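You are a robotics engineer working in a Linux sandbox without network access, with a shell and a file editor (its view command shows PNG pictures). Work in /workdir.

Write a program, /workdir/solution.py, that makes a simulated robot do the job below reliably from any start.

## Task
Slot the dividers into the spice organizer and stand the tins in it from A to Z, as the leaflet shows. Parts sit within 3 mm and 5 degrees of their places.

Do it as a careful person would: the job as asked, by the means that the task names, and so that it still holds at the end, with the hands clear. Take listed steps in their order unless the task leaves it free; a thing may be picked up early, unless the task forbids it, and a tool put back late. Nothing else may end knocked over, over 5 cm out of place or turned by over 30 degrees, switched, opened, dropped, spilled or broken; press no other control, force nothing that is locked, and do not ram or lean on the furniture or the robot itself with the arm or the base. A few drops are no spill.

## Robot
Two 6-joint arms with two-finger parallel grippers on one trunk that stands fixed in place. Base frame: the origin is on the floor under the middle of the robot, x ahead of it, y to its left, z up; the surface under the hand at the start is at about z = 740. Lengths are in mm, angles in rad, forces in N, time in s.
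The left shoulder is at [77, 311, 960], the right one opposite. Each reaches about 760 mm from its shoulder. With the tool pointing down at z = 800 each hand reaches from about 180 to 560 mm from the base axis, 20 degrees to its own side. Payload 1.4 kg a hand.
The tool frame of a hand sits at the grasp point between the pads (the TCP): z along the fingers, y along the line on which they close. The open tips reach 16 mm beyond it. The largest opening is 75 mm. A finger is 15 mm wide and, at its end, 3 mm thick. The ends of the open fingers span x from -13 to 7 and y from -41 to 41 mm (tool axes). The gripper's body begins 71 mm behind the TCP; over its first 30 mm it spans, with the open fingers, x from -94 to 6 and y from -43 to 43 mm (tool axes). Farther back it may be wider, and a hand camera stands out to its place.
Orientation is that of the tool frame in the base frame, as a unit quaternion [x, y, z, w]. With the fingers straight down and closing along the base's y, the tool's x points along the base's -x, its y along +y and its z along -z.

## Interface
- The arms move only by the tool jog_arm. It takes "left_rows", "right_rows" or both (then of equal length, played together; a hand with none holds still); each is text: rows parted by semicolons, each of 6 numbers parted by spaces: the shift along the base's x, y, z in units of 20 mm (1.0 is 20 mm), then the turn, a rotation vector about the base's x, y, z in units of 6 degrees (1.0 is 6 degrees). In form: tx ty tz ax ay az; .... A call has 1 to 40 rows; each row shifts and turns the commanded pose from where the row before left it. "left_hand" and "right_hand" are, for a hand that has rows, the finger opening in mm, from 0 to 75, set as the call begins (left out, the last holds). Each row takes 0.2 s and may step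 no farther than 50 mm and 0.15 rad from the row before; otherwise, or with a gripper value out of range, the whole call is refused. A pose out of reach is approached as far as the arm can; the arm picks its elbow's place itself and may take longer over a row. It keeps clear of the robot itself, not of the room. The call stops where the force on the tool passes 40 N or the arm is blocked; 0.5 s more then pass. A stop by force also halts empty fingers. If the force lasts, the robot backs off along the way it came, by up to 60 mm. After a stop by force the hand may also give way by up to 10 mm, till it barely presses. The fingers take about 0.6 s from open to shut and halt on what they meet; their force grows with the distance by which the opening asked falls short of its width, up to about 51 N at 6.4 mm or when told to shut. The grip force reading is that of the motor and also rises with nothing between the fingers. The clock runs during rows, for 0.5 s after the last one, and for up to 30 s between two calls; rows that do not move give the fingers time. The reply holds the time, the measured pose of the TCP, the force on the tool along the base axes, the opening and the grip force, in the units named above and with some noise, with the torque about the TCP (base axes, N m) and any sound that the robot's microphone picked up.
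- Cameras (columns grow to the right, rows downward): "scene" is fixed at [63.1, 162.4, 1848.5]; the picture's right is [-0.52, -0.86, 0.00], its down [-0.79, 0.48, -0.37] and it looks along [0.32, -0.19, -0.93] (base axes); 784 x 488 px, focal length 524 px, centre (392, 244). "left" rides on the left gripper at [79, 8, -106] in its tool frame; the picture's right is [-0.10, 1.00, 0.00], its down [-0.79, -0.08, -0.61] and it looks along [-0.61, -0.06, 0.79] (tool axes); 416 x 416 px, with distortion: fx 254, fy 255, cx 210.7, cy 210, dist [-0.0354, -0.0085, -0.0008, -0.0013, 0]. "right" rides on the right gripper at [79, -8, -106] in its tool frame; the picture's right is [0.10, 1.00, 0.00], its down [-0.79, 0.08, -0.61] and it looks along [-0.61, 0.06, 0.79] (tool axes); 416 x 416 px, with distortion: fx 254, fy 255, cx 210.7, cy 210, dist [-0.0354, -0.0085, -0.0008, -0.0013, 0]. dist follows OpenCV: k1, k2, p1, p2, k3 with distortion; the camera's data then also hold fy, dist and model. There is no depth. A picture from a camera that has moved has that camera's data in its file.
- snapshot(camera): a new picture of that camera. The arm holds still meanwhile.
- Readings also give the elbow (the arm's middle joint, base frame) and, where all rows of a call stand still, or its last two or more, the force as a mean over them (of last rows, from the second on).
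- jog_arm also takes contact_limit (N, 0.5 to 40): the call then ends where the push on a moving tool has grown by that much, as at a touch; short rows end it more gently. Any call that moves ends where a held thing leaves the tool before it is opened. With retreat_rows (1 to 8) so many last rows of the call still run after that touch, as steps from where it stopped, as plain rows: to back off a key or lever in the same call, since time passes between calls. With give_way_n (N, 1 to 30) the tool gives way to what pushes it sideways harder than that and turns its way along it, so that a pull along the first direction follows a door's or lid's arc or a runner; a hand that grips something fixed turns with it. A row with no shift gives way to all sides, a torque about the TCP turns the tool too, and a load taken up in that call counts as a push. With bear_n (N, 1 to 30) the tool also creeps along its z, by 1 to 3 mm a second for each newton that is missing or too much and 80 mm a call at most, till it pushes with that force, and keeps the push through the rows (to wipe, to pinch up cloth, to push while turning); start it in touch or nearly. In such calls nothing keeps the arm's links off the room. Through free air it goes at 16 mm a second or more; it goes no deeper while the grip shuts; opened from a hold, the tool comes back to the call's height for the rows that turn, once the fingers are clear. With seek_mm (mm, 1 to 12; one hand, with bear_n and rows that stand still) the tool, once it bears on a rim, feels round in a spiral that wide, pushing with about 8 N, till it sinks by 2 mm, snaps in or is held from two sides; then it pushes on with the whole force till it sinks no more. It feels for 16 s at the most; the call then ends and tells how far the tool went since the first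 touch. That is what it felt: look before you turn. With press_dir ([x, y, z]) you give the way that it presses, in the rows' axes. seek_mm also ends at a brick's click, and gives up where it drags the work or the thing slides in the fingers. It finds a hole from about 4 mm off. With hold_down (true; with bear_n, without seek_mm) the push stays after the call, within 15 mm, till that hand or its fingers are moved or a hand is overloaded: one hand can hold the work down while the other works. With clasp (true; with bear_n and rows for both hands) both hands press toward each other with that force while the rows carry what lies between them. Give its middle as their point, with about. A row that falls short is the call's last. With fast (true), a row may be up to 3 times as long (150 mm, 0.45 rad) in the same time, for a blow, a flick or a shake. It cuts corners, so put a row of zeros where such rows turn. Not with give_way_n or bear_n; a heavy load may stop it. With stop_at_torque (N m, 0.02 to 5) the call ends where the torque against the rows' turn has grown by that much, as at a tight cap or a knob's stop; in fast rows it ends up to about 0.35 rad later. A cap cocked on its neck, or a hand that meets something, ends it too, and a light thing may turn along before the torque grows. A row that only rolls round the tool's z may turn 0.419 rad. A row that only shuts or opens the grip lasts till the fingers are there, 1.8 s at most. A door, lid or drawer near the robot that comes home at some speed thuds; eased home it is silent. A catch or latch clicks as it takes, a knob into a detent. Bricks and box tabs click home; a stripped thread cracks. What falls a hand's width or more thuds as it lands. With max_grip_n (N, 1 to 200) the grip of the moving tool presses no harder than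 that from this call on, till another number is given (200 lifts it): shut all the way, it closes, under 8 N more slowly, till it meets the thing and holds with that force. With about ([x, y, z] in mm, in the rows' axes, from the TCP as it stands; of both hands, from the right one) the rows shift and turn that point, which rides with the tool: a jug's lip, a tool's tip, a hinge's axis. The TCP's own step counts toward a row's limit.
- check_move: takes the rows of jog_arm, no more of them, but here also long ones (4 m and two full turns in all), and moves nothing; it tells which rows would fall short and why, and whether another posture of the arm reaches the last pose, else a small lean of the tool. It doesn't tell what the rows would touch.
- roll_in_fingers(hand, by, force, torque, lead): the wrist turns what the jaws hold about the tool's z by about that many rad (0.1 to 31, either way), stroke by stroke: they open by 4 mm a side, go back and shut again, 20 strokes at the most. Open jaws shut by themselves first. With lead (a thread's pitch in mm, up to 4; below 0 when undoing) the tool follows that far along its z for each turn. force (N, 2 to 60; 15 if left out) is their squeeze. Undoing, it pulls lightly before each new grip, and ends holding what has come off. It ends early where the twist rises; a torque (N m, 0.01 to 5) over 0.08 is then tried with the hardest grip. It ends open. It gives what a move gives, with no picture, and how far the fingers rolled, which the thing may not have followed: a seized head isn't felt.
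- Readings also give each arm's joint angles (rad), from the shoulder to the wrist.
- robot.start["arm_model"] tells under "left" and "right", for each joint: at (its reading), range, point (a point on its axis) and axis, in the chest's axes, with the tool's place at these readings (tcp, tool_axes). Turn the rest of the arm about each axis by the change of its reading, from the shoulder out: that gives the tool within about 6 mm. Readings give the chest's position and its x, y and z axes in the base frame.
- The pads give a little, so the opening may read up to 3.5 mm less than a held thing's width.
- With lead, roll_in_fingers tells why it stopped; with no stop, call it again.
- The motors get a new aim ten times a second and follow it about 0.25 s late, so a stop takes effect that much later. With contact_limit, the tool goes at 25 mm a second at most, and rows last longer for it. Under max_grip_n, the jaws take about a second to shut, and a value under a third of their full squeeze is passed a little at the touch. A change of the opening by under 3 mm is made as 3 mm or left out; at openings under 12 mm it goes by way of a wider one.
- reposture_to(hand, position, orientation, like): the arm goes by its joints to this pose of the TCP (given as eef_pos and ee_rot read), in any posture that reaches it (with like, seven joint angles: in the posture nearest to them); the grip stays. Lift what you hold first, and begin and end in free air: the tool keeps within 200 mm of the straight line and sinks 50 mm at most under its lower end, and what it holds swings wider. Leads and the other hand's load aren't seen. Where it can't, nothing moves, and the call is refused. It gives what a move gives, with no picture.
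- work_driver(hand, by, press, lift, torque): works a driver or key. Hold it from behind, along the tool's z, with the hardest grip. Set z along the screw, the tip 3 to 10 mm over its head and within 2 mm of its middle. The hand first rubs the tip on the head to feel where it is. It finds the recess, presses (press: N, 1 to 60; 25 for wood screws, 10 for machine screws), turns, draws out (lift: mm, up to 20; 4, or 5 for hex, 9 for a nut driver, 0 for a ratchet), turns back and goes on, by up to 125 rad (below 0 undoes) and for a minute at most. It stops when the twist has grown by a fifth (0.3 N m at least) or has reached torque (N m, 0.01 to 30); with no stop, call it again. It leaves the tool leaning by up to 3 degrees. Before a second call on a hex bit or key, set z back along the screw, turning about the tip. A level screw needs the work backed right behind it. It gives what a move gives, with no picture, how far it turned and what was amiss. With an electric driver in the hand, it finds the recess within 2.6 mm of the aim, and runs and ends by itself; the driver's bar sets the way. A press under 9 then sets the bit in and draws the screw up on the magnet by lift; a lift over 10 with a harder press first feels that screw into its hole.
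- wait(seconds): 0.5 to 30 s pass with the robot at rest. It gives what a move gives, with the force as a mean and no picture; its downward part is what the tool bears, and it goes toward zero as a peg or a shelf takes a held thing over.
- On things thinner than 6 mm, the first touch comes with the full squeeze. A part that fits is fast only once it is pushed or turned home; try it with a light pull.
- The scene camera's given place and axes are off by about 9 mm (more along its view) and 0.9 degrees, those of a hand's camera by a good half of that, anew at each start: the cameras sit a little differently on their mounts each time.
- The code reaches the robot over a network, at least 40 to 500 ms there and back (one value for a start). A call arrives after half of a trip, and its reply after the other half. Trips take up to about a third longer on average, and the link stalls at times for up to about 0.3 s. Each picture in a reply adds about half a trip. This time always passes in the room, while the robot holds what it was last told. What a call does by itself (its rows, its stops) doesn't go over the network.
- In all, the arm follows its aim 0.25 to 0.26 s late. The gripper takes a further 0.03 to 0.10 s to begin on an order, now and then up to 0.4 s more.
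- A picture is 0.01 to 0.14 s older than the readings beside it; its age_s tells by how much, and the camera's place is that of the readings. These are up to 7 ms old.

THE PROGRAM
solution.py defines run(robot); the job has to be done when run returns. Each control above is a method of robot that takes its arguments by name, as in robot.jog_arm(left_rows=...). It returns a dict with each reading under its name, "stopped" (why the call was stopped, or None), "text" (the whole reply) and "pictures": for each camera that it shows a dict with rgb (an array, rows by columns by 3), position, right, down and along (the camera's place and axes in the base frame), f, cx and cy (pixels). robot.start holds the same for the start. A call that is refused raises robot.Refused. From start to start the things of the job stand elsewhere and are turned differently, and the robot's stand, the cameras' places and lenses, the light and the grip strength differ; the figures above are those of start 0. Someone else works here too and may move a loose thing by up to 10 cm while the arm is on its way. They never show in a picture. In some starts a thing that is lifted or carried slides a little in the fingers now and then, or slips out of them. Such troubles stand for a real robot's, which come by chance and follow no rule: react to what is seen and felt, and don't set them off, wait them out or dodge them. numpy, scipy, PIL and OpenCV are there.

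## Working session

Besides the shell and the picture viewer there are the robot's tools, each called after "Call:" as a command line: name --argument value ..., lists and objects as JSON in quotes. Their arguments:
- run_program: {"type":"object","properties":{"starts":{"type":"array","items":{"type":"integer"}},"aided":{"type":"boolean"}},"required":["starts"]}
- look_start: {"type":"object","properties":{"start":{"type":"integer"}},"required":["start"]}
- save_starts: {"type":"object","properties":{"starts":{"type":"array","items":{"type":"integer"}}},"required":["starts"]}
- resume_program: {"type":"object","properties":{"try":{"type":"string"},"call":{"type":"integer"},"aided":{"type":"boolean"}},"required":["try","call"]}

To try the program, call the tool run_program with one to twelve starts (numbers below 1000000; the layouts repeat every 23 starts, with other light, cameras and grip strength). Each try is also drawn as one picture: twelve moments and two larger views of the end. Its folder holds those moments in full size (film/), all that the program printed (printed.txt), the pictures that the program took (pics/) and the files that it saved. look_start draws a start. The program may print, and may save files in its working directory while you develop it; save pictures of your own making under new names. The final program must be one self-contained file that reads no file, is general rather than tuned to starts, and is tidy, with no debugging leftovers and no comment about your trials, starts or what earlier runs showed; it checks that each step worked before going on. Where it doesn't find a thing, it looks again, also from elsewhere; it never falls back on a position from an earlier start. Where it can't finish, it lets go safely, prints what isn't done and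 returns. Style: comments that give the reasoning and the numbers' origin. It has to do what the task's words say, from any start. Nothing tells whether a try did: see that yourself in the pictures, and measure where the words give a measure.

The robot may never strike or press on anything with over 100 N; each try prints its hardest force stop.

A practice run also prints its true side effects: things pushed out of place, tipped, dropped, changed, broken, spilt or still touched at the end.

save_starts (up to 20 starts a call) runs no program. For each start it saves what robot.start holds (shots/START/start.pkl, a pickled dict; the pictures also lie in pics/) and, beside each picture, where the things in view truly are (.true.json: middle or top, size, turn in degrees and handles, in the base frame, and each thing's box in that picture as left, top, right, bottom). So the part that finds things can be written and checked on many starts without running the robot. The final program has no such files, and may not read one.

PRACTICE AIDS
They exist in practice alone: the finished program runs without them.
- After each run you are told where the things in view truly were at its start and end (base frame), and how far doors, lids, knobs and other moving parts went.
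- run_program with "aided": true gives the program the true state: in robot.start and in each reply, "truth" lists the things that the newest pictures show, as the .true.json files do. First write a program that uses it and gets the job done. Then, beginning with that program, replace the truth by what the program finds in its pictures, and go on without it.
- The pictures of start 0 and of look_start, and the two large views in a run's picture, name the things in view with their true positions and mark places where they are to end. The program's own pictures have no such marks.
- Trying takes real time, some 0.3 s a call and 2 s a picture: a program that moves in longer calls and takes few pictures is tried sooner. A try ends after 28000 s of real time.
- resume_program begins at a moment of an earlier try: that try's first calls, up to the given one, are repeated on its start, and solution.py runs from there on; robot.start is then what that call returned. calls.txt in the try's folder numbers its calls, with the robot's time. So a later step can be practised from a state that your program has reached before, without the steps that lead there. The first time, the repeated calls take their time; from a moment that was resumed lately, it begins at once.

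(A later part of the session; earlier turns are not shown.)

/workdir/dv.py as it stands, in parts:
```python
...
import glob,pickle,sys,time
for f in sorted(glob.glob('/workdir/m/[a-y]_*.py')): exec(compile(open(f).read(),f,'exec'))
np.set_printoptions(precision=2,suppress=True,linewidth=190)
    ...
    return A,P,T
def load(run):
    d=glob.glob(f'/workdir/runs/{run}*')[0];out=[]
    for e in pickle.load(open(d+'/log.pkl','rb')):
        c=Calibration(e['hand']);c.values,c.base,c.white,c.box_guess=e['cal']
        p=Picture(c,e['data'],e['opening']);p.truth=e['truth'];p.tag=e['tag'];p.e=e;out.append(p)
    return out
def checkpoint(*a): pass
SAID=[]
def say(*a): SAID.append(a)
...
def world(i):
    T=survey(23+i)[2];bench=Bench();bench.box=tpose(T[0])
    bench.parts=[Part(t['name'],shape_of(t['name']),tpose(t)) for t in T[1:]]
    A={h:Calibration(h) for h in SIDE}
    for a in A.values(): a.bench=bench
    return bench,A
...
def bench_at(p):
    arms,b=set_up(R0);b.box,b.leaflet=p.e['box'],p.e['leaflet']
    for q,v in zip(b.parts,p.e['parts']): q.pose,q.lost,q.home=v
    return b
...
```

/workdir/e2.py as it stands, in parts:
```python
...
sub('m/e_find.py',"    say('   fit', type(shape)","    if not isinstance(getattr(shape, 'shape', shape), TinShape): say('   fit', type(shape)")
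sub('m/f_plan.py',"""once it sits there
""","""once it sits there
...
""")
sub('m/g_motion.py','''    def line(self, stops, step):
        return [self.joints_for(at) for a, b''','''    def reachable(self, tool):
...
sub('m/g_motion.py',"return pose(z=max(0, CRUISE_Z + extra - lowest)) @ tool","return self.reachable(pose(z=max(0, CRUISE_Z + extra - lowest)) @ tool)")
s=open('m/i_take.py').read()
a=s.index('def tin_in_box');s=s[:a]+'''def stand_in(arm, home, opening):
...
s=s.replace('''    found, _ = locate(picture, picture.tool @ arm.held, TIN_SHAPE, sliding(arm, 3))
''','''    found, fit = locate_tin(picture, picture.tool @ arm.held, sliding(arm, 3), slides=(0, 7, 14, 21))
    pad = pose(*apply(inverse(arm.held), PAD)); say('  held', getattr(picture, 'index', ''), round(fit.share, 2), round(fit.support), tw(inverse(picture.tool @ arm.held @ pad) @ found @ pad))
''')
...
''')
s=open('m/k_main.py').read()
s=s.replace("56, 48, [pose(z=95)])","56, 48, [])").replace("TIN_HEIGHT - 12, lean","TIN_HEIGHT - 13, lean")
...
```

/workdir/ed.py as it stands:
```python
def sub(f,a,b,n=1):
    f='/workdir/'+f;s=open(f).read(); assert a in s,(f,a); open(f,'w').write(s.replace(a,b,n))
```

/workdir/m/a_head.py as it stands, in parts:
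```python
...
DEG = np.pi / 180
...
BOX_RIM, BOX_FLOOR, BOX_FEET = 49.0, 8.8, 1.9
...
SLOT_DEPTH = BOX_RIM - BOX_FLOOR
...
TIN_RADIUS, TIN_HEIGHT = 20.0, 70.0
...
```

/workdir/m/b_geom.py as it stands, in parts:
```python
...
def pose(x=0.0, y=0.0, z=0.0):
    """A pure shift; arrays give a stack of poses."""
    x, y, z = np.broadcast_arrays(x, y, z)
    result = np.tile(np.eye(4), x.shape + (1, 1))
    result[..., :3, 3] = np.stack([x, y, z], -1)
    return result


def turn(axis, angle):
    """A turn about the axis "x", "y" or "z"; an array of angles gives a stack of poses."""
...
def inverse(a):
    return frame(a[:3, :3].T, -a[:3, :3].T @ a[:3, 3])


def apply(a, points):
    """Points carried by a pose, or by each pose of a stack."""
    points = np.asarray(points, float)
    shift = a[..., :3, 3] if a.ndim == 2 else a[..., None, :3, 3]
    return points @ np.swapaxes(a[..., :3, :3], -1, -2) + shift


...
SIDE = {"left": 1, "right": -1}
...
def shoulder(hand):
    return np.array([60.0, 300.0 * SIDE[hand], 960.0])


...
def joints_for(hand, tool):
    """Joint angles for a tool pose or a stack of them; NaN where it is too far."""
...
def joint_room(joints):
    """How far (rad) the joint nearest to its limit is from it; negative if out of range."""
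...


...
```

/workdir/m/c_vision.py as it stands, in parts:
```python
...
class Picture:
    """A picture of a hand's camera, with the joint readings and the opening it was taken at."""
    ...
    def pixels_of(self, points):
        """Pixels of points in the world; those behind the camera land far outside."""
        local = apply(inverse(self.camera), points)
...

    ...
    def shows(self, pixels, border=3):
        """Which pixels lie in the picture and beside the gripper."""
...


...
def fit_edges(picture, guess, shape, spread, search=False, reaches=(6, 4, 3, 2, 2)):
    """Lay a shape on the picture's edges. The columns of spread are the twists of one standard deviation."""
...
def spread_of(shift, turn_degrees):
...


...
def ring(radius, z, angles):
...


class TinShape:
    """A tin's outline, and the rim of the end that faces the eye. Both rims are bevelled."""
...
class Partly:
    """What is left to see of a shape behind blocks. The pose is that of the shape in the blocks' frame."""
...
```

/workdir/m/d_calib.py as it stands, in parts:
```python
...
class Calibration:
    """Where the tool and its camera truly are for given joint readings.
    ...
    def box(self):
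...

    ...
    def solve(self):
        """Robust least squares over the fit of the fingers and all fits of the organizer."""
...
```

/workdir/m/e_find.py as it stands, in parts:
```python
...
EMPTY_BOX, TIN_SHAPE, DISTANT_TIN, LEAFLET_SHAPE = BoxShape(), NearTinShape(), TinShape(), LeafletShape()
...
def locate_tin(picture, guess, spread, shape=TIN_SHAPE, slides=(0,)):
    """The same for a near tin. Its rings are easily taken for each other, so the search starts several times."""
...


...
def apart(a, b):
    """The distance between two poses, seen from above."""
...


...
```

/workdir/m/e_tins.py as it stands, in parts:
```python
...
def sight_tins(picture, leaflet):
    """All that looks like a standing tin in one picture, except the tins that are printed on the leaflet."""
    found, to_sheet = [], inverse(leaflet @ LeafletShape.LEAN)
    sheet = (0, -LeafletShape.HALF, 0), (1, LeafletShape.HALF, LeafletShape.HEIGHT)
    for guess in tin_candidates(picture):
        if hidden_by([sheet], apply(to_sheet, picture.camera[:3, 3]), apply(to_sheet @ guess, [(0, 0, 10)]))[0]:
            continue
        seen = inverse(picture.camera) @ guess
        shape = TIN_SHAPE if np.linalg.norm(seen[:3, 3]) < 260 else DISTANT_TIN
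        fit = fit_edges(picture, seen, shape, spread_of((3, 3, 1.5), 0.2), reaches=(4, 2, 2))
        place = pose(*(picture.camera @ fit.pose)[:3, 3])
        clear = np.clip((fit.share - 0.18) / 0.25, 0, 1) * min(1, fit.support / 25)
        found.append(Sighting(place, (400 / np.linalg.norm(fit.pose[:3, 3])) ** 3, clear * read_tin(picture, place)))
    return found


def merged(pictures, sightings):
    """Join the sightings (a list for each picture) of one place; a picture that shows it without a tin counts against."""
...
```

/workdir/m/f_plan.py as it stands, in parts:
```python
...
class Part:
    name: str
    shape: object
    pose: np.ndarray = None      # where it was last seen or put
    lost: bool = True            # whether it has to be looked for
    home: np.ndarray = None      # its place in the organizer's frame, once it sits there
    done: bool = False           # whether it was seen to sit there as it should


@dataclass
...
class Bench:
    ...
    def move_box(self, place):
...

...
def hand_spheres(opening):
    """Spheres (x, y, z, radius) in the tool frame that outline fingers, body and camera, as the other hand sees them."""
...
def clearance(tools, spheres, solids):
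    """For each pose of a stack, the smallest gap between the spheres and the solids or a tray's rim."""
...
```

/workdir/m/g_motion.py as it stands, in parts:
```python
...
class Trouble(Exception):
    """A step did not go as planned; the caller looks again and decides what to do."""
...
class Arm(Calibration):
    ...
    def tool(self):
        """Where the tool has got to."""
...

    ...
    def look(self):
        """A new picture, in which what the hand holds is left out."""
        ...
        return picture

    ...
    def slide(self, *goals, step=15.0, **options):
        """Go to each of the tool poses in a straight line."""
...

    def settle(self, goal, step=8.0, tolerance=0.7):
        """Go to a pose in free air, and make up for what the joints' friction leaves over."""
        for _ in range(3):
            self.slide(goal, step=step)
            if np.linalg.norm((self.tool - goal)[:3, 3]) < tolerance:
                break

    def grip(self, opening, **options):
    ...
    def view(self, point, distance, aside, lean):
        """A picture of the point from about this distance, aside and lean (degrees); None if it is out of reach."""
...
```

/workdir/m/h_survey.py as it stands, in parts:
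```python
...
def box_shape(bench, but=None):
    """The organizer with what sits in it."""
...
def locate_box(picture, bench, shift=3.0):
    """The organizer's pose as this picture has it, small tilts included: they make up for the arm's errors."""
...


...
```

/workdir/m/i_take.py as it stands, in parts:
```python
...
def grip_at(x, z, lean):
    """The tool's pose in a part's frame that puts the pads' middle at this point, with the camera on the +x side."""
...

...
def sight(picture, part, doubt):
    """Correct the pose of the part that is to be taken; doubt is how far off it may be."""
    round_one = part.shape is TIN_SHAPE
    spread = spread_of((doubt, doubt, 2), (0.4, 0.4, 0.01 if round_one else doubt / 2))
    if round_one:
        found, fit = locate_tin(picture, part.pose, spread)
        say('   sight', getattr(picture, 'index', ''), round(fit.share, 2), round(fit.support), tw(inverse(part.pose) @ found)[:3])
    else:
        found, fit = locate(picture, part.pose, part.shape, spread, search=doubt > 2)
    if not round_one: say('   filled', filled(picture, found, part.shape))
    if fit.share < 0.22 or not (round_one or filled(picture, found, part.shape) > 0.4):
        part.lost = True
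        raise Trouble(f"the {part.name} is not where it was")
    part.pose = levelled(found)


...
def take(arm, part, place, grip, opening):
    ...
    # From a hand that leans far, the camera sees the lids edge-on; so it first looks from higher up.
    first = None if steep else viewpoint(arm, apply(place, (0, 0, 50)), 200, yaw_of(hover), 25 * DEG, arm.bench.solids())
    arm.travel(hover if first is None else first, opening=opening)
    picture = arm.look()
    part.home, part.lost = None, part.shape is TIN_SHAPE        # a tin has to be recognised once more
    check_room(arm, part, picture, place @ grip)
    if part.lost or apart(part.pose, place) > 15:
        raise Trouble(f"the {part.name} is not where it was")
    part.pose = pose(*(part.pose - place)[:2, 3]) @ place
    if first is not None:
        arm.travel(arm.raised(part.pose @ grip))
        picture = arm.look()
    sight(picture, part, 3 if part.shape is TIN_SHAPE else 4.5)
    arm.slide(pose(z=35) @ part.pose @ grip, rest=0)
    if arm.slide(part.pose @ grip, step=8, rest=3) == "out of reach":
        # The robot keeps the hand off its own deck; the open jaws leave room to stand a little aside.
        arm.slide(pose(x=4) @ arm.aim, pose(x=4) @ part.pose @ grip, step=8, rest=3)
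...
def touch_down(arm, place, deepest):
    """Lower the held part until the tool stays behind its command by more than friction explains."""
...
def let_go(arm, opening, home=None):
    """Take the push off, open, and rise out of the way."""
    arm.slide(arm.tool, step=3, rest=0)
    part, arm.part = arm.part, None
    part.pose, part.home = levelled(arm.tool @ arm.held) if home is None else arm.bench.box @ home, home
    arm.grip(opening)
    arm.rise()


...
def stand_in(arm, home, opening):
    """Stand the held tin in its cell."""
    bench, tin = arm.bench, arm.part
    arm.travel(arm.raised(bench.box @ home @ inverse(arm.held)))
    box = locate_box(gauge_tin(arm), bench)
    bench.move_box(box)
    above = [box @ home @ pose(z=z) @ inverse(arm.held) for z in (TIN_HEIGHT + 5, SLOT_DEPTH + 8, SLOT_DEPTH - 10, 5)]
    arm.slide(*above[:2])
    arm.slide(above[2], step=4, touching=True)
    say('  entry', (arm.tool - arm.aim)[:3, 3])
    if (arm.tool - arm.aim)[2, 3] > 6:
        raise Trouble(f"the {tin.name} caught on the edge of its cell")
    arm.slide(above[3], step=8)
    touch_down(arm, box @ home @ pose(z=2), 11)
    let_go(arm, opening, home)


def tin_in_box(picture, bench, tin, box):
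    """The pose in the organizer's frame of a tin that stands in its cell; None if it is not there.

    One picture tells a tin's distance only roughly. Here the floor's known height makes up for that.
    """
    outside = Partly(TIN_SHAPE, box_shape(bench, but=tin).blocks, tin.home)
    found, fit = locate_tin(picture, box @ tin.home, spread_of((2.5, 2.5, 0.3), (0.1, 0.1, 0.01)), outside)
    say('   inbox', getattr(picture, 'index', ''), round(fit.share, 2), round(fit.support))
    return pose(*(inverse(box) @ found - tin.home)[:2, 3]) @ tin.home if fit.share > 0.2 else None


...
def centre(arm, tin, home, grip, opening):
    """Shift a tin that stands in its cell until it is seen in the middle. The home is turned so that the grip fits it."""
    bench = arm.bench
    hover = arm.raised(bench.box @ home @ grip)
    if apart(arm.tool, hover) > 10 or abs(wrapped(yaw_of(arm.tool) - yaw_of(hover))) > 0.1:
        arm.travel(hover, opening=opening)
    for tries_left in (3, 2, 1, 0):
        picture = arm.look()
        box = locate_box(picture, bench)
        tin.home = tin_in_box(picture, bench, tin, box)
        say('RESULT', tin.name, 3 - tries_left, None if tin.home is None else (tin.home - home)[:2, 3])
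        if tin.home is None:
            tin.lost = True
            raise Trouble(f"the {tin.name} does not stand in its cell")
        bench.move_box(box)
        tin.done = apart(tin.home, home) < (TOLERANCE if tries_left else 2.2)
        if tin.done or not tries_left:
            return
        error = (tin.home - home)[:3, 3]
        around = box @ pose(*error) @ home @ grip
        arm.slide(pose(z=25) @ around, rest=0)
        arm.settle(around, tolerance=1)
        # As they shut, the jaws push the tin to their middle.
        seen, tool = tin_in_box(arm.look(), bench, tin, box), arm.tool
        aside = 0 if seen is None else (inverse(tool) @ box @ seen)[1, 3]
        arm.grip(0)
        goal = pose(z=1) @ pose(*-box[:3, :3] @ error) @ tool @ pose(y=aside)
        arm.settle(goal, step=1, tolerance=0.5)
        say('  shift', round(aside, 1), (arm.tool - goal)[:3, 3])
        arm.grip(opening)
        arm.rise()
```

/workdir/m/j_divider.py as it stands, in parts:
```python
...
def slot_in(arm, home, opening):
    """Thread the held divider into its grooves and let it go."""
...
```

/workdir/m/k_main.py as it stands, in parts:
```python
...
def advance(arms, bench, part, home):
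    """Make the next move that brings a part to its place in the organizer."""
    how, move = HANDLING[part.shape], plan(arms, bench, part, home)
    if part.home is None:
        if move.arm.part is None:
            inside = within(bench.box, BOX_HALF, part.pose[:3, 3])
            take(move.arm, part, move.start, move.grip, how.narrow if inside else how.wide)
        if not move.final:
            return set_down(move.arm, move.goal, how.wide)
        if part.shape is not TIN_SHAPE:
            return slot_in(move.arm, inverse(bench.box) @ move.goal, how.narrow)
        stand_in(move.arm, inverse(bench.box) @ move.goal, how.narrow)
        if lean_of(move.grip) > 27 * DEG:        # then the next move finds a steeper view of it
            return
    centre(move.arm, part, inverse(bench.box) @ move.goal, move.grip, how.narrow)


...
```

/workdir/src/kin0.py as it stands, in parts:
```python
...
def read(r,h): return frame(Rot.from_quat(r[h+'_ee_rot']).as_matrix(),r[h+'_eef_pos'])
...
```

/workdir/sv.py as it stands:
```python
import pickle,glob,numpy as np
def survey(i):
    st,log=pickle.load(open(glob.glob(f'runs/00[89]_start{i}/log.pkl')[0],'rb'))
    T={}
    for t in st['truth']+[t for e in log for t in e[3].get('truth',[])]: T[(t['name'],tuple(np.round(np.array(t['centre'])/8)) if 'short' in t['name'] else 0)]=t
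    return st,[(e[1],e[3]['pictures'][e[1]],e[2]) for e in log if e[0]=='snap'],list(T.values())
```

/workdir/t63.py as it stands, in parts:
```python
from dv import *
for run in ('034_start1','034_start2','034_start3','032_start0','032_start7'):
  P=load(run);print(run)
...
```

```bash
cd /workdir; cat > /tmp/e.py <<'EOF'
import sys;sys.path.insert(0,'/workdir')
from ed import sub
sub('m/e_tins.py','''        shape = TIN_SHAPE if np.linalg.norm(seen[:3, 3]) < 260 else DISTANT_TIN
        fit = fit_edges(picture, seen, shape, spread_of((3, 3, 1.5), 0.2), reaches=(4, 2, 2))
''','''        if np.linalg.norm(seen[:3, 3]) < 280:
            # From near by its size tells how far away it is, should the arm be higher or lower than it thinks.
            ray = apply(guess, (0, 0, TIN_HEIGHT)) - picture.camera[:3, 3]
            spread = np.c_[spread_of((2.5, 2.5, 1), 0.2), np.r_[3 * ray / min(ray[2], -20), 0, 0, 0]]
            fit = fit_edges(picture, seen, TIN_SHAPE, spread, search=True, reaches=(3, 2, 2))
        else:
            fit = fit_edges(picture, seen, DISTANT_TIN, spread_of((3, 3, 1.5), 0.2), reaches=(4, 2, 2))
''')
sub('m/i_take.py','spread_of((doubt, doubt, 2), (0.4','spread_of((doubt, doubt, min(doubt, 3)), (0.4')
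sub('m/i_take.py','pose(*(part.pose - place)[:2, 3]) @ place','pose(*(part.pose - place)[:3, 3]) @ place')
EOF
python3 /tmp/e.py; cat > t64.py <<'EOF'
from dv import *
for run in ('034_start1','034_start2','034_start3'):
  P=load(run);print(run);o=[];tt=0;prev=''
  for k,p in enumerate(P):
    first=p.tag.startswith('take') and not prev.startswith('take');prev=p.tag
    if first and p.opening>40:
        b=bench_at(p);tins=[q for q in b.parts[6:] if q.home is None and q.pose is not None]
        q=min(tins,key=lambda q:apart(q.pose,p.tool@pose(z=40)));i=b.parts.index(q)-6
        t0=time.time();S=sight_tins(p,b.leaflet);tt+=time.time()-t0;M=merged([p],[S])
        m=[s for s in M if apart(s.pose,q.pose)<25]
        o.append(f"{k} {q.name[:3]} "+(' '.join(f"{s.votes[i]:.2f}/{np.delete(s.votes,i).max():.2f} {(s.pose-q.pose)[:3,3].round().astype(int)}" for s in m) or 'NONE')+f" n{len(M)}")
  print(' | '.join(o),'time',round(tt/len(o),2))
EOF
python3 t64.py
```

```text
034_start1
144 ani 0.83/0.03 [ 2 -1 -2] n4 | 150 bas 0.62/0.01 [ 0 -1  1] n4 | 154 chi 0.68/0.00 [0 0 0] n1 | 162 dil 0.60/0.01 [ 2 -1  4] n3 | 171 fen 0.73/0.07 [ 1 -1 -1] n1 | 175 gin 0.77/0.02 [1 1 0] n1 | 183 mac 0.52/0.01 [ 3 -3 -8] n1 | 187 mac 0.64/0.01 [ 5  1 -6] n1 | 192 mac 0.57/0.01 [ 9  4 -7] n1 | 196 mac 0.61/0.01 [ 9  0 -7] n1 | 200 mac 0.61/0.01 [ 7  2 -7] n1 | 204 mac 0.72/0.01 [ 7  1 -7] n1 | 210 mac 0.49/0.01 [ 7  4 -6] n1 | 216 mac 0.71/0.01 [ 8  4 -7] n1 | 220 mac 0.55/0.01 [ 4  1 -6] n1 | 224 mac 0.61/0.01 [ 6  1 -6] n1 | 229 mac 0.68/0.01 [ 6  2 -7] n1 | 233 mac 0.58/0.01 [ 6 -1 -6] n1 | 244 ore 0.67/0.06 [-1  6 -4] n3 | 248 pep 0.57/0.09 [ 2 -3  0] n2 | 259 sum 0.92/0.01 [-3 -3 -3] n1 | 266 tur 0.43/0.06 [-2 -7  6] n2 time 0.29
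034_start2
196 ani 0.73/0.01 [ 1  1 -1] n5 | 202 bas 0.86/0.02 [-1 -3  3] n3 | 212 chi 0.81/0.00 [ 2 -2 -2] n1 | 220 dil 0.88/0.01 [-2 -1  0] n5 | 229 fen 0.51/0.05 [ 5 -3 -4] n2 | 234 gin 0.85/0.01 [ 2  2 -2] n1 | 243 mac 0.66/0.01 [ 1 -1 -1] n1 | 251 nut 0.82/0.08 [0 2 0] n1 | 257 ore 0.44/0.10 [ 9 -6 -3] n6 | 264 pep 0.37/0.03 [-2  3  4] n2 | 271 sum 0.84/0.01 [ -3 -12   2] n1 | 278 tur 0.58/0.05 [ 6 -2 -2] n1 time 0.3
034_start3
399 ani 0.83/0.01 [ 1  0 -2] n2 | 410 bas 0.63/0.01 [ 0  1 -1] n3 | 419 chi 0.88/0.00 [11 10 -3] n1 | 426 dil 0.84/0.01 [ 0 -2  1] n4 | 437 fen 0.59/0.05 [ 0 -1  0] n1 | 441 gin 0.41/0.02 [0 1 0] n3 | 449 mac 0.68/0.01 [-3  0  1] n2 | 457 nut 0.80/0.11 [-1 -1  0] n1 | 464 ore 0.77/0.07 [ 0 -1  3] n4 | 468 pep 0.57/0.04 [-2  1 -2] n1 | 473 sum 0.68/0.01 [ 0  1 -1] n2 | 479 tur 0.72/0.08 [-1  0  1] n1 time 0.29
```

```bash
cd /workdir; python3 ev.py 034_start[123]; grep -E 'PLAN.*tin|RESULT.*tin|shift|TROUBLE.*tin' runs/034_start2/log.txt | sed -e 's/  */ /g' | awk '/PLAN/{printf "\n%s %s lean %s %s:", $2,$4,$6,$11; next} /RESULT/{$1="";$2="";$3="";printf "%s", $0; next} {printf "%s",$0}' | cut -c1-220
```

```text
/034_start1 an -1.8,-2.4(-2.1,-1.4)!! ba -0.8,-1.7(-0.8,-0.9) ch 1.2,-2.0(0.7,-1.4) di 0.2,-1.3(-0.7,-0.9) fe 0.2,0.4(-0.1,0.6) gi -1.8,0.0(-1.5,-0.4) ma -281.9,301.1!! nu 0.8,1.3(1.0,1.0) or 0.8,-0.0(0.4,0.6) pe nan,nan(0.5,-0.6)!! su nan,nan(-0.0,-1.4)!! tu nan,nan(-0.0,0.0)!!
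/034_start2 an -5.7,-3.5(-4.1,-1.8)!! ba 2.4,-1.3(1.3,0.0) ch -1.2,-1.8(-1.0,-1.2) di 0.3,-2.1(-0.5,-1.3) fe -0.8,0.0(-0.8,0.1) gi 1.0,-1.3(1.0,-0.5) ma 0.3,-1.5(0.3,-0.8) nu 0.7,-1.1(0.3,0.3) or 2.2,-1.4(1.2,0.4) pe nan,nan(1.1,0.4)!! su nan,nan(1.1,0.7)!! tu nan,nan(-2.3,5.5)!!
/034_start3 an -1.5,-2.2(-0.5,-1.1) ba 0.9,-2.2(-0.5,-0.7) ch 1.3,-1.4(0.1,0.0) di 1.6,-0.6(1.1,0.4) fe -1.1,-0.1(-0.9,-0.1) gi -1.5,-1.4(-2.5,-0.9) ma -2.0,0.3(-1.3,0.3) nu 1.7,-2.5(0.7,-0.7)!! or -0.0,-0.9(-0.6,0.6) pe nan,nan(-0.0,1.0)!! su nan,nan(-1.9,-0.9)!! tu nan,nan(1.7,0.1)!!

anise left lean 25 True:   0 [4.83 2.17] shift 0.6 [-0.15 1.22 -0.31]   1 [-0.25 -0.72]
basil left lean 30 True:
basil right lean 40 True:   0 [-0.22 2.22] shift -1.2 [-0.75 -0.78 -0.58]   1 [ 1.92 -0.09] shift 0.3 [ 0.16 -0.42 -0.15]   2 [1.05 1.08] shift -1.1 [-0.39 -0.3 -0.39]   3 [1.27 0.04]
chili right lean 25 True:   0 [-0.9 1.95] shift 0.8 [-1.36 -0.56 -0.47]   1 [ 0.85 -2.67] shift -0.2 [-0.04 -0.49 -0.04]   2 [-0.41 -0.6 ]
dill left lean 40 True:
dill right lean 15 True:   0 [1.49 3.25] shift -0.5 [-0.78 -0.03 0.64]   1 [-0.84 -1.3 ] shift 1.1 [-0.67 -0.24 -0.29]   2 [-0.45 -1.35]
fennel right lean 35 True:
fennel right lean 5 True:   0 [-0.82 0.07]
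ginger left lean 55 True:
ginger right lean 0 True:   0 [3.23 5.46] shift -1.2 [0.08 0.28 0.68]   1 [1.77 0.86] shift -0.6 [-0.68 -0.36 -0.58]   2 [ 0.95 -0.52]
mace left lean 15 True:   0 [0.95 2.26] shift -0.9 [-1.39 0.68 -0.23]   1 [-0.68 -2.61] shift 0.9 [1.09 0.11 0.52]   2 [0.64 0.8 ]
nutmeg right lean 30 True:
nutmeg right lean 40 True:   0 [-2.26 2.14] shift -0.1 [-0.16 0.03 0.09]   1 [0.32 0.28]
oregano right lean 35 True:
oregano right lean 40 True:   0 [-2.41 2.57] shift -0.9 [-1.02 -0.07 0. ]   1 [1.19 0.45]
pepper right lean 40 True:
pepper right lean 40 True:   0 [-3.66 5.85] shift 0.3 [-0.38 -0.83 -0.05]   1 [1.08 0.39]
sumac left lean 35 True:
sumac right lean 35 True:   0 [1.61 1.54] shift -0.8 [-0.3 0.07 -0.38]   1 [1.14 0.7 ]
turmeric right lean 40 True:
turmeric right lean 35 True:   0 [-2.31 5.5 ] shift 1.1 [ 0.37 -0.21 -0.08]   1 [0.09 0.33]
```

```bash
cd /workdir; cat > /tmp/e.py <<'EOF'
import sys;sys.path.insert(0,'/workdir')
from ed import sub
sub('m/k_main.py','''    if part.home is None:
        if move.arm.part is None:''','''    home = inverse(bench.box) @ move.goal
    if part.home is None:
        if move.arm.part is None:''')
for f in ('slot_in(move.arm, ','stand_in(move.arm, ','centre(move.arm, part, '): sub('m/k_main.py',f+'inverse(bench.box) @ move.goal',f+'home')
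EOF
python3 /tmp/e.py; cat > t65.py <<'EOF'
from dv import *
from multiprocessing import Pool
def boxtruth(P):
    last={};sh=[]
    for p in P:
        T=p.truth or []
        for t in T: last[t['name']]=t
        s=[t for t in T if 'short' in t['name'] and abs(t['centre'][2]-769)<1.5]
        if len(s)==5: sh=s
    b=last['spice organizer'];B=pose(*b['centre'][:2],740)@turn('z',b['yaw']*DEG)
    c=np.array([t['centre'][:2] for t in sh]);loc=apply(inverse(B),np.c_[c,[740]*5])[:,:2];a=np.polyfit(loc[:,0],loc[:,1],1)[0]
    return B@pose(*loc.mean(0)*5/6)@turn('z',np.clip(a*.6,-.5*DEG,.5*DEG))
def go(run):
    P=load(run);B=boxtruth(P);out=[]
    for k,p in enumerate(P):
        if not p.tag.startswith('centre'): continue
        b=bench_at(p)
        try: box=locate_box(p,b)
        except Trouble: continue
        for i,q in enumerate(b.parts[6:]):
            if q.home is None: continue
            t=[t for t in p.truth if t['name']==q.name]
            if not t or not p.shows(p.pixels_of(apply(box@q.home,ring(20,70,TinShape.ROUND)))).all(): continue
            tr=apply(inverse(B),t[0]['centre'])[:2];q.home=pose(*tr,BOX_FLOOR)
            outside = Partly(TIN_SHAPE, box_shape(b, but=q).blocks, q.home)
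            row=[]
            for zs in (0.3,3):
                found, fit = locate_tin(p, box @ q.home, spread_of((2.5, 2.5, zs), (0.1, 0.1, 0.01)), outside)
                e=(inverse(box)@found-q.home)[:3,3];eye=apply(inverse(box@q.home),p.camera[:3,3])-[0,0,70];u=eye[:2]/np.hypot(*eye[:2])
                row+=[e[:2]@u,u[0]*e[1]-u[1]*e[0],e[2]]
            out.append([k,i,np.linalg.norm(eye),np.arctan2(eye[2],np.hypot(*eye[:2]))/DEG,fit.share,*row,*(inverse(box)@found-q.home)[:2,3]])
    return np.array(out)
if __name__=='__main__':
  runs=['034_start1','034_start2','034_start3']
  with Pool(3) as pool: O=pool.map(go,runs)
  pickle.dump(O,open('/tmp/o.pkl','wb'))
  for o in O:
    print(len(o))
    for lo,hi in ((0,25),(25,35),(35,45),(45,55),(55,90)):
        s=o[(o[:,3]>lo)&(o[:,3]<=hi)&(o[:,4]>.2)]
        if len(s): print(lo,len(s),'d',s[:,2].mean().round(),'fix z: toward,side,z',np.median(s[:,5:8],0),'sd',s[:,5:7].std(0),'free z',np.median(s[:,8:11],0),s[:,8:11].std(0))
EOF
nproc; time python3 t65.py
```

```text
2
Still running in the background as job /tmp/bash_jobs.1000/abe9d89a3bff (pid 7302).
```

```bash
top -bn1 | head -12
```

```text
top - 17:18:20 up  6:11,  0 users,  load average: 0.08, 0.37, 0.38
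Tasks: 85 total, 1 running, 84 sleep, 0 d-sleep, 0 stopped, 0 zombie
%Cpu(s):  0.0 us,  0.0 sy,  0.0 ni,100.0 id,  0.0 wa,  0.0 hi,  0.0 si,  0.0 st 
MiB Mem :   3984.7 total,    554.8 free,   3518.5 used,     70.9 buff/cache     
MiB Swap:      0.0 total,      0.0 free,      0.0 used.    466.3 avail Mem 

  PID USER      PR  NI    VIRT    RES    SHR S  %CPU  %MEM     TIME+ COMMAND
    1 root      10 -10   66496  14052  10036 S   0.0   0.3   1:08.27 process_a+
    2 root      20   0       0      0      0 S   0.0   0.0   0:00.00 kthreadd
    3 root      20   0       0      0      0 S   0.0   0.0   0:00.00 pool_work+
    4 root       0 -20       0      0      0 I   0.0   0.0   0:00.00 kworker/R+
    5 root       0 -20       0      0      0 I   0.0   0.0   0:00.00 kworker/R+
```

```bash
cd /workdir; kill -- -$(cat /tmp/bash_jobs.1000/abe9d89a3bff/pid); sleep 1; python3 - <<'EOF'
s=open('dv.py').read()
a=s.index('def load(run):');b=s.index('def checkpoint')
s=s[:a]+'''class Lazy:
    def __init__(self,L): self.L=L;self.c={}
    def __len__(self): return len(self.L)
    def __iter__(self): return (self.make(k) for k in range(len(self.L)))
    def make(self,k):
        e=self.L[k];c=Calibration(e['hand']);c.values,c.base,c.white,c.box_guess=e['cal']
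        p=Picture(c,e['data'],e['opening']);p.truth=e['truth'];p.tag=e['tag'];p.e=e;p.index=k;return p
    def __getitem__(self,k):
        if isinstance(k,slice): return [self[i] for i in range(len(self.L))[k]]
        if k not in self.c: self.c[k]=self.make(k)
        return self.c[k]
    def tagged(self,t): return (self.make(k) for k,e in enumerate(self.L) if e['tag'].startswith(t))
def load(run): return Lazy(pickle.load(open(glob.glob(f'/workdir/runs/{run}*')[0]+'/log.pkl','rb')))
'''+s[b:]
open('dv.py','w').write(s)
s=open('t65.py').read()
s=s.replace("for p in P:\n        T=p.truth or []","for e in P.L:\n        T=e['truth'] or []").replace("for k,p in enumerate(P):\n        if not p.tag.startswith('centre'): continue","for p in P.tagged('centre'):\n        k=p.index").replace("  with Pool(3) as pool: O=pool.map(go,runs)","  O=[go(r) for r in runs]")
open('t65.py','w').write(s)
EOF
time timeout 500 python3 t65.py
```

```text
64
0 14 d 212.0 fix z: toward,side,z [-1.07  0.13  0.04] sd [0.93 0.3 ] free z [2.37 0.09 1.15] [1.98 0.25 0.64]
25 18 d 191.0 fix z: toward,side,z [-0.94 -0.07  0.02] sd [0.64 0.21] free z [ 1.49 -0.16  1.35] [2.2  0.26 1.11]
35 20 d 181.0 fix z: toward,side,z [-0.6  -0.11  0.07] sd [0.47 0.36] free z [ 1.2  -0.17  1.38] [1.2  0.38 0.92]
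45 6 d 153.0 fix z: toward,side,z [-0.2  -0.23  0.14] sd [0.46 0.23] free z [ 1.22 -0.21  2.03] [0.85 0.18 0.76]
55 6 d 165.0 fix z: toward,side,z [-0.1  -0.11  0.12] sd [0.62 0.47] free z [0.97 0.   1.73] [0.75 0.49 0.43]
82
0 55 d 242.0 fix z: toward,side,z [-1.14  0.08  0.09] sd [1.34 0.44] free z [0.09 0.15 0.63] [2.94 0.39 1.21]
25 7 d 184.0 fix z: toward,side,z [-1.14 -0.1   0.19] sd [0.38 0.43] free z [-0.07 -0.11  0.69] [0.73 0.41 0.34]
35 6 d 163.0 fix z: toward,side,z [-0.92  0.38  0.05] sd [0.42 0.66] free z [0.04 0.28 1.2 ] [1.02 0.55 0.82]
45 8 d 156.0 fix z: toward,side,z [-0.94  0.12  0.13] sd [0.3  0.33] free z [-0.14  0.11  1.21] [0.51 0.33 0.37]
55 6 d 168.0 fix z: toward,side,z [-0.98 -0.12  0.13] sd [0.33 0.43] free z [-0.3  -0.11  1.76] [0.48 0.45 0.59]
57
0 27 d 194.0 fix z: toward,side,z [-2.06  0.04  0.1 ] sd [1.31 0.34] free z [0.01 0.07 0.73] [2.38 0.29 0.63]
25 21 d 168.0 fix z: toward,side,z [-0.98  0.02  0.13] sd [0.67 0.3 ] free z [1.16 0.01 0.98] [1.9  0.29 0.77]
35 9 d 152.0 fix z: toward,side,z [-0.67 -0.33  0.14] sd [0.38 0.41] free z [ 0.45 -0.32  1.34] [0.45 0.39 0.43]
real	0m38.177s
user	0m37.006s
sys	0m0.902s
```

```bash
cd /workdir; for r in 2 3; do grep -E 'PLAN.*tin|RESULT.*tin 0|down|entry|held|at grasp' runs/034_start$r/log.txt | sed -n '/PLAN anise/,$p' | sed -e 's/  */ /g' | awk '/PLAN/{printf "\n%s %s lean %s:", $2,$4,$6; next} /RESULT/{$1="";$2="";$3="";printf " =>%s", $0; next} /at grasp|entry/{next} {printf "%s",$0}' | cut -c1-220; done
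```

```text
anise left lean 25: held 198 0.57 52 [-0.74 -0.37 0.65 0.15 0.49 -0. ] down 7 [-0.06 -0.25 4.03] [-0.03 0.43 -2.99 0.23 -0.14 0.12] =>   0 [4.83 2.17]
basil left lean 30: held 204 0.57 53 [-1.36 0.67 0.01 0.42 -0.61 0. ] down 7 [ 0.67 -0.49 3.66] [-0.99 -0.55 -3.32 -0.23 0.2 0.06]
basil right lean 40: =>   0 [-0.22 2.22]
chili right lean 25: held 214 0.54 49 [-2.18 0.31 0.81 0.14 -1.12 0. ] down 7 [1.62 0.84 3.99] [-2.6 -0.1 -2.91 -0.21 0.76 0.12] =>   0 [-0.9 1.95]
dill left lean 40: held 223 0.65 60 [-0.33 0.46 -0.91 0.69 -0.97 -0. ] down 7 [ 0.95 -1.43 3.92] [-2.03 -0.79 -3.03 -0.3 0.38 -0.12]
dill right lean 15: =>   0 [1.49 3.25]
fennel right lean 35: held 232 0.43 41 [-6.07 -0.24 -2.67 0.02 -4.61 0. ] down 7 [1.35 1.1 3.2 ] [-2.23 -0.41 -3.69 -0.21 0.46 -0.2 ]
fennel right lean 5: =>   0 [-0.82 0.07]
ginger left lean 55: held 237 0.51 40 [-1.65 0.21 -0.7 0.01 -2.37 -0. ] down 7 [ 1.65 -0.96 4.27] [-2.87 0.56 -2.64 0.24 0.96 0.22]
ginger right lean 0: =>   0 [3.23 5.46]
mace left lean 15: held 245 0.5 46 [-0.07 -0.09 0.19 -0.24 -0.38 0. ] down 7 [-0.49 0.9 4.24] [ 0.74 -0.32 -2.75 0.22 0.12 0.13] =>   0 [0.95 2.26]
nutmeg right lean 30: held 253 0.56 51 [-0.1 0.07 0.27 -0.29 -0.52 -0. ] down 7 [-0.09 0.81 4.59] [-0.54 -0.47 -2.39 0.29 0.19 0.29]
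nutmeg right lean 40: =>   0 [-2.26 2.14]
oregano right lean 35: held 260 0.49 44 [ 0.28 0.19 0.85 -0.17 -0.36 -0. ] down 5 [0.84 0.24 3.12] [-1.12 0.33 -1.86 0.09 0.27 -0.06]
oregano right lean 40: =>   0 [-2.41 2.57]
pepper right lean 40: held 267 0.55 50 [-1.14 -0.31 0.26 -0.21 -0.73 -0. ] down 5 [2.81 1.37 3.26] [-4.05 0.33 -1.65 0.04 0.86 0.17]
pepper right lean 40: =>   0 [-3.66 5.85]
sumac left lean 35: held 274 0.61 57 [-1.02 0.15 -0.82 -0.28 -1.04 -0. ] down 7 [ 0.27 -1.23 3.49] [-1.63 0.22 -3.47 0.1 0.36 -0.05]
sumac right lean 35: =>   0 [1.61 1.54]
turmeric right lean 40: held 281 0.6 55 [-0.49 0.2 1.46 -0.01 -0.68 -0. ] down 5 [2.89 0.54 3.81] [-3.46 1.33 -1.12 0.27 0.68 0.04]
turmeric right lean 35: =>   0 [-2.31 5.5 ]

anise left lean 40: held 402 0.52 47 [-0.12 0.08 -0.11 0.05 -1.19 0. ] down 7 [ 1.48 -1.13 3.77] [-2.08 -0.57 -3.2 -0.1 0.29 -0.13]
anise left lean 40: =>   0 [1.94 3.69]
basil right lean 40: held 413 0.53 49 [-3.1 0.1 0.19 -0.07 -2.26 -0. ] down 7 [2.97 2.2 4.45] [-4.35 0.03 -2.42 0. 0.64 0.28]
basil right lean 40: =>   0 [-4.76 5.4 ]
chili right lean 40: held 422 0.53 49 [-1.42 0.03 0.23 -0.46 -0.71 0. ] down 5 [2.2 0.8 3.23] [-2.56 0.82 -1.73 0.08 0.31 -0.1 ]
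chili right lean 40: =>   0 [-4.6 2.45]
dill left lean 45: held 429 0.57 53 [-0.17 0.11 0.18 -0.32 -0.67 0. ] down 7 [ 3.01 -2.57 4.89] [-4.88 2.46 -1.9 0.72 1.33 0.15]
dill right lean 40: =>   0 [2.5 5.98]
fennel right lean 25: held 439 0.55 50 [-1.27 0.24 0.48 0.02 -0.42 -0. ] down 7 [-0. 0.82 4.19] [-0.67 -0.58 -2.78 0.1 0.18 0.19] =>   0 [-1.12 -0.4 ]
ginger right lean 20: held 443 0.51 47 [-4.2 -0.04 -1.8 0.06 -2.69 -0. ] down 9 [-0.1 0.83 3.21] [-0.24 -0.83 -5.82 -0.06 -0.16 0.15] =>   0 [ 5.33 -0.82]
mace left lean 25: held 451 0.63 60 [-0.32 0.19 -0.35 -0.43 -0.35 -0. ] down 7 [ 0.33 -0.21 3.14] [-0.32 -0.13 -3.86 -0.02 -0.04 -0.29] =>   0 [3.39 1.67]
nutmeg right lean 35: held 460 0.43 42 [-4.27 -0.29 -1.22 -0.52 -2.78 -0. ] down 7 [1.84 0.7 3.74] [-2.36 0.54 -3.18 -0.03 0.44 -0.02]
nutmeg right lean 40: =>   0 [-3.76 2.99]
oregano left lean 30: held 466 0.47 44 [ 0.21 -0.2 0.05 -0.77 -1.12 0. ] down 7 [ 0.02 -0.06 3.52] [-0.22 0.25 -3.46 0.22 0.17 0.07]
oregano right lean 40: =>   0 [-0.57 0.58]
pepper left lean 35: held 471 0.4 38 [-3.06 -0.05 -0.79 -0.52 -3.19 0. ] down 9 [ 2.25 -0.59 4.83] [-2.89 0.03 -4.08 0.09 0.52 0.41]
pepper right lean 40: =>   0 [-0.04 1.01]
sumac right lean 20: held 475 0.48 44 [-0.11 -0.09 0.75 -0.08 -0.94 -0. ] down 7 [0.28 0.87 3.47] [-0.8 -0.65 -3.52 -0.13 0.07 -0.17] =>   0 [3.08 0.81]
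turmeric left lean 50: held 482 0.53 43 [-1. 0.35 -0.12 0.33 -2.07 0. ] down 7 [ 1.48 -0.52 4.06] [-1.92 0.24 -2.9 0.07 0.35 -0.13]
turmeric right lean 15: =>   0 [1.78 2.36]
```

```bash
cd /workdir; grep -E ' centre ' runs/034_start2/moves.txt | sed -e 's/  */ /g' | cut -c1-75 | sed -n 1,62p | paste - - | column -t -s$'\t'
```

```text
bash: column: command not found
```

```bash
cd /workdir; grep -E ' centre ' runs/034_start2/moves.txt | sed -e 's/  */ /g' -e 's/centre //' -e 's/F \[[^]]*\]//' | cut -c1-75 | awk '/w 3[0-9]\./{printf "%s |", $0; n=1; next} {if(n){print ""; n=0}}' | sed -e 's/#[0-9]* [0-9]* //g' -e 's/ w 3[0-9.]*//g' -e 's/lag //g' | head -24
```

```text
l 0 [-0.1 -0.3 -0.5] 0.2   |l 7 [ 0.3 -2.1 -1.2] 0.5   |l 3 [-1. 0.9 -1. ] 0.5   |l 2 [-0.2 1.2 -0.3] 0.3   |
r 0 [ 0.3 0.1 -0.2] 0.1   |r 3 [ 1.4 1. -0.6] 0.4   |r 2 [-1. 0.2 -0.5] 0.2   |r 2 [-0.7 -0.8 -0.7] 0.4   |
r 0 [-1.3 -0.1 0.3] 0.2   |r 3 [-0.9 -0.9 0.6] 0.3   |r 2 [ 0.2 -0.4 -0.1] 0.3   |
r 0 [0.1 0.5 0. ] 0.4   |r 2 [ 0.1 0.1 -0.6] 0.3   |r 1 [-0.3 -0.6 -0.6] 0.4   |r 1 [-0.4 -0.3 -0.4] 0.2   |
r 0 [ 0.5 0.3 -0.4] 0.2   |r 4 [ 1.6 0.7 -0.9] 0.3   |r 2 [-0.8 0. -1.1] 0.2   |r 2 [-1.3 -0.6 -0.6] 0.4   |
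r 0 [ 0.1 -0.5 -0.4] 0.2   |r 4 [-0. -0.5 -0. ] 0.1   |
r 0 [0. 0. 0.1] 0.1   |r 4 [ 1.9 -0.6 -0.4] 0.5   |r 3 [-1.1 -0.2 0.3] 0.3   |r 2 [-0.8 -0.1 0.6] 0.5   |
r 0 [ 0.5 -0.8 -0.5] 0.2   |r 2 [-0.1 -0.2 -1.1] 0.2   |r 2 [ 0. 0.3 -0.7] 0.2   |r 1 [-0.7 -0.2 -0.3] 0.0   |
r 0 [-0.2 -0.2 -0.2] 0.5   |r 7 [ 0.8 -1. -0.5] 0.2   |r 2 [-0.3 0.6 -0.3] 0.4   |r 1 [0.1 0.3 0.7] 0.2   |
r 0 [ 0. 0. -0.2] 0.0   |r 3 [ 0.6 0.2 -1. ] 0.2   |r 2 [ 0.1 -0.1 -0.5] 0.1   |r 1 [-0.7 -0.4 -0.6] 0.4   |
l 0 [ 0.4 -0.1 0.1] 0.3   |l 4 [ 1.6 -0.8 -0.7] 0.4   |l 2 [ 1. 0.2 -0.9] 0.5   |l 2 [-1.4 0.7 -0.2] 0.4   |
l 0 [0.1 0.1 0. ] 0.2   |l 3 [-0.9 0.6 -0.7] 0.2   |l 2 [ 0.6 -0.1 -0.8] 0.3   |l 2 [1.1 0.1 0.5] 0.3   |
r 0 [ 0.6 -0.6 0.5] 0.1   |r 4 [ 0. -0.5 -0.2] 0.2   |r 1 [-0.9 0. -0.2] 0.3   |r 1 [-0.2 0. 0.1] 0.3   |
r 0 [ 0.3 0.1 -0.3] 0.3   |r 5 [ 0.7 -0.4 -0.9] 0.2   |r 2 [-1.2 -0.3 -0.8] 0.0   |r 2 [-1. -0.1 -0. ] 0.1   |
r 0 [-0.5 1.1 -0.4] 0.2   |r 8 [ 0.4 -0.7 -1. ] 0.2   |r 2 [-0.9 0.5 -0.4] 0.3   |r 2 [-0.4 -0.8 -0.1] 0.4   |
r 0 [-0.2 -1. 0.2] 0.1   |r 3 [-0.3 0.1 -0.4] 0.3   |
r 0 [-0.5 -0.1 0.1] 0.2   |r 7 [ 0.4 -0.2 -0.1] 0.3   |
```

```bash
cd /workdir; cat > /tmp/e.py <<'EOF'
import sys;sys.path.insert(0,'/workdir')
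from ed import sub
sub('m/g_motion.py','''    def settle(self, goal, step=8.0, tolerance=0.7):
        """Go to a pose in free air, and make up for what the joints' friction leaves over."""
        for _ in range(3):
            self.slide(goal, step=step)
            if np.linalg.norm((self.tool - goal)[:3, 3]) < tolerance:
                break
''','''    def settle(self, goal, step=8.0, tolerance=0.7):
        """Go to a pose in free air. Friction leaves the tool about 1 mm off, anew each time, so try till it is near."""
        for again in range(6):
            self.slide(goal, step=step, rest=2)
            if apart(self.tool, goal) < tolerance * (1 + again / 6):
                break
''')
sub('m/i_take.py','''(TIN_HEIGHT + 5, SLOT_DEPTH + 8, SLOT_DEPTH - 10, 5)]''','''(TIN_HEIGHT + 5, SLOT_DEPTH + 8, SLOT_DEPTH - 10, 1.5)]''')
sub('m/i_take.py','''    arm.slide(above[3], step=8)
    touch_down(arm, box @ home @ pose(z=2), 11)
    let_go(arm, opening, home)
''','''    # Pressed on the floor, the soft wrist would skid it forward; so it is let go just short of that.
    arm.settle(above[3], step=6)
    say('  down', (arm.tool - above[3])[:3, 3])
    let_go(arm, opening, home)
''')
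sub('m/i_take.py','''    arm.slide(arm.tool, step=3, rest=0)
    part, arm.part''','''    if np.linalg.norm((arm.tool - arm.aim)[:3, 3]) > 0.5:
        arm.slide(arm.tool, step=3, rest=0)
    part, arm.part''')
sub('m/i_take.py','''    found, fit = locate_tin(picture, box @ tin.home, spread_of((2.5, 2.5, 0.3), (0.1, 0.1, 0.01)), outside)
''','''    guess = box @ pose(z=0.7) @ tin.home         # the rounded rims make the organizer appear this much too low
    found, fit = locate_tin(picture, guess, spread_of((2.5, 2.5, 0.3), (0.1, 0.1, 0.01)), outside)
''')
sub('m/i_take.py','''    for tries_left in (3, 2, 1, 0):
        picture = arm.look()
        box = locate_box(picture, bench)
        tin.home = tin_in_box(picture, bench, tin, box)
        say('RESULT', tin.name, 3 - tries_left, None if tin.home is None else (tin.home - home)[:2, 3])
        if tin.home is None:
            tin.lost = True
            raise Trouble(f"the {tin.name} does not stand in its cell")
        bench.move_box(box)
''','''    bias = np.eye(4)
    for tries_left in (3, 2, 1, 0):
        picture = arm.look()
        box = locate_box(picture, bench)
        seen = tin_in_box(picture, bench, tin, box)
        if seen is None:
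            tin.home, tin.lost = None, True
            raise Trouble(f"the {tin.name} does not stand in its cell")
        if tin.inspected:        # several views knew better than this one
            bias, tin.inspected = pose(*(tin.home - seen)[:2, 3]), False
        tin.home = bias @ seen
        say('RESULT', tin.name, 3 - tries_left, (tin.home - home)[:2, 3])
        bench.move_box(box)
''')
sub('m/i_take.py','arm.settle(around, tolerance=1)','arm.settle(around, tolerance=1.5)')
sub('m/i_take.py','goal = pose(z=1) @','goal = pose(z=1.5) @')
sub('m/f_plan.py','''    done: bool = False           # whether it was seen to sit there as it should
''','''    done: bool = False           # whether it was seen to sit there as it should
    inspected: bool = False      # whether its place there was last measured from several sides
''')
open('m/i_take.py','a').write('''

def inspect(arms, bench, homes):
    """Measure all tins in the organizer once more, each from both arms' sides. Homes has each tin's proper place.

    A picture tells well where a tin is across the line of sight, and along it the worse the flatter it looks.
    """
    tins = [part for part in bench.parts if part.shape is TIN_SHAPE and part.home is not None]
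    views = {tin: [] for tin in tins}
    for arm, x in product(arms, (-85, 85)):
        picture = arm.view(apply(bench.box, (x, 0, TIN_HEIGHT)), 230, 0, 5)
        box = None if picture is None else locate_box(picture, bench)
        for tin in tins if picture else ():
            lid = box @ pose(*tin.home[:3, 3]) @ pose(z=TIN_HEIGHT)
            if picture.shows(picture.pixels_of(apply(lid, ring(TIN_RADIUS, 0, TinShape.ROUND)))).all():
                views[tin].append((tin_in_box(picture, bench, tin, box), apply(inverse(lid), picture.camera[:3, 3])))
    for tin, seen in views.items():
        # The height of the lid is in doubt by 0.5 mm, which moves it along the line of sight.
        found = [(place[:2, 3], np.linalg.inv(0.1 * np.eye(2) + np.outer(*[0.5 * eye[:2] / eye[2]] * 2)) / (eye @ eye))
                 for place, eye in seen if place is not None]
        if found:
            middle = np.linalg.solve(sum(weight for _, weight in found), sum(weight @ at for at, weight in found))
            say('INSPECT', tin.name, middle - homes[tin.name][:2, 3], 'was', (tin.home - homes[tin.name])[:2, 3], len(seen), np.array([at - middle for at, _ in found]).round(1).tolist())
            tin.home, tin.inspected = pose(*middle - tin.home[:2, 3]) @ tin.home, True
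            tin.done = apart(tin.home, homes[tin.name]) < 2.0
        elif seen:
            say('INSPECT', tin.name, 'gone')
            tin.home, tin.lost, tin.done = None, True, False
    bench.move_box(bench.box)
''')
EOF
python3 /tmp/e.py; cat t40.py | head -40; cat > t66.py <<'EOF'
from dv import *
bench,A=world(14);T=[p for p in bench.parts if 'fennel' in p.name][0];print(T.pose[:3,3],[np.linalg.norm(T.pose[:2,3]-shoulder(h)[:2]) for h in SIDE])
for h in SIDE:
  for z in (57,60,63):
    for x in (0,4,8):
      row=[]
      for lean in (55,60,65,68,70,72,75):
        g=grip_at(x,z,lean);o=T.pose[:2,3]-shoulder(h)[:2];tool=pose(*T.pose[:3,3])@turn('z',np.arctan2(o[1],o[0])+np.pi)@g
        r=[joint_room(joints_for(h,pose(z=dz)@tool)) for dz in (0,50,99)]
        row.append(f"{r[0]:.2f}/{r[2]:.2f}/{clearance(tool,hand_spheres(56),[]):.0f}")
      if any(not s.startswith('-1') for s in row): print(h,z,x,*row)
EOF
python3 t66.py
```

```text
from dv import *
from t27 import arms_for,put
from multiprocessing import Pool
def one(i):
    A,P,T=calibrated(i);P=P['left']+P['right'];t0=time.time();SAID.clear()
    class R:
        start={h+'_ee_rot':[0,1,0,0] for h in SIDE}|{h+'_eef_pos':[260,460*SIDE[h],970] for h in SIDE}|{h+'_gripper_width':75 for h in SIDE}
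    arms,bench=set_up(R);bench.move_box(tpose(T[0]))
    bench.leaflet,bench.bare=find_leaflet(P),plain_table(P)
    notice_tins(bench,P);notice_dividers(bench,P);t1=time.time()-t0
    miss=[]
    sh=[t for t in T if 'short' in t['name']]
    for p in bench.parts:
        c=[t for t in T if t['name']==p.name]
        if c and (p.lost or min(apart(p.pose,tpose(t)) for t in c)>8): miss.append(p.name[:5]+('?' if p.lost else '!%d'%min(apart(p.pose,tpose(t)) for t in c)))
    for p in bench.parts:
        c=[t for t in T if t['name']==p.name]
        if 'short' in p.name: c=sh[bench.parts.index(p):]
        if c: p.pose,p.lost=tpose(c[0]),False
    out=[];t0=time.time()
    for part,(_,home) in zip(bench.parts,steps_of(bench)):
        s=''
        for k in range(3):
            try: m=plan(arms,bench,part,home)
            except Trouble as e: s+='NONE';break
            s+=f"{m.arm.hand[0]}{np.arccos(-m.grip[2,2])/DEG:.0f}/{m.cost:.0f}";part.pose=m.goal
            if m.final: break
            s+='>'
        part.home=home;bench.move_box(bench.box);out.append(s)
    g,d=bench.bare;m=cv2.cvtColor(np.clip((d>0)*90+(d>30)*160,0,255).astype(np.uint8),cv2.COLOR_GRAY2BGR)[::-1,::-1].copy()
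    return f'{i%23} {t1:.0f}s {time.time()-t0:.0f}s {miss} '+' '.join(out),m
if __name__=='__main__':
    R=Pool(2).map(one,range(23,46));print('\n'.join(r[0] for r in R));grid([r[1] for r in R],5)
[ 811. -310.  740.] [np.float64(967.5231263385904), np.float64(751.0665749452575)]
right 57 0 -1.00/-1.00/37 -1.00/-1.00/24 -1.00/-1.00/11 -1.00/-1.00/3 0.05/-1.00/-2 0.18/0.17/-7 0.29/0.33/-14
right 57 4 -1.00/-1.00/37 -1.00/-1.00/24 -1.00/-1.00/11 0.05/-1.00/3 0.20/0.14/-2 0.28/0.28/-7 0.37/0.40/-14
right 57 8 -1.00/-1.00/37 -1.00/-1.00/24 -1.00/-1.00/11 0.20/0.09/3 0.29/0.25/-2 0.36/0.35/-7 0.43/0.46/-14
right 60 0 -1.00/-1.00/40 -1.00/-1.00/27 -1.00/-1.00/14 -1.00/-1.00/6 0.06/-1.00/1 0.19/0.16/-4 0.30/0.33/-11
right 60 4 -1.00/-1.00/40 -1.00/-1.00/27 -1.00/-1.00/14 0.06/-1.00/6 0.20/0.13/1 0.29/0.27/-4 0.37/0.40/-11
right 60 8 -1.00/-1.00/40 -1.00/-1.00/27 -1.00/-1.00/14 0.21/0.07/6 0.30/0.25/1 0.36/0.35/-4 0.44/0.46/-11
right 63 0 -1.00/-1.00/43 -1.00/-1.00/30 -1.00/-1.00/17 -1.00/-1.00/9 0.07/-1.00/4 0.20/0.15/-1 0.31/0.32/-8
right 63 4 -1.00/-1.00/43 -1.00/-1.00/30 -1.00/-1.00/17 0.07/-1.00/9 0.21/0.12/4 0.29/0.26/-1 0.38/0.39/-8
right 63 8 -1.00/-1.00/43 -1.00/-1.00/30 -1.00/-1.00/17 0.21/0.05/9 0.30/0.24/4 0.37/0.34/-1 0.44/0.46/-8
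```

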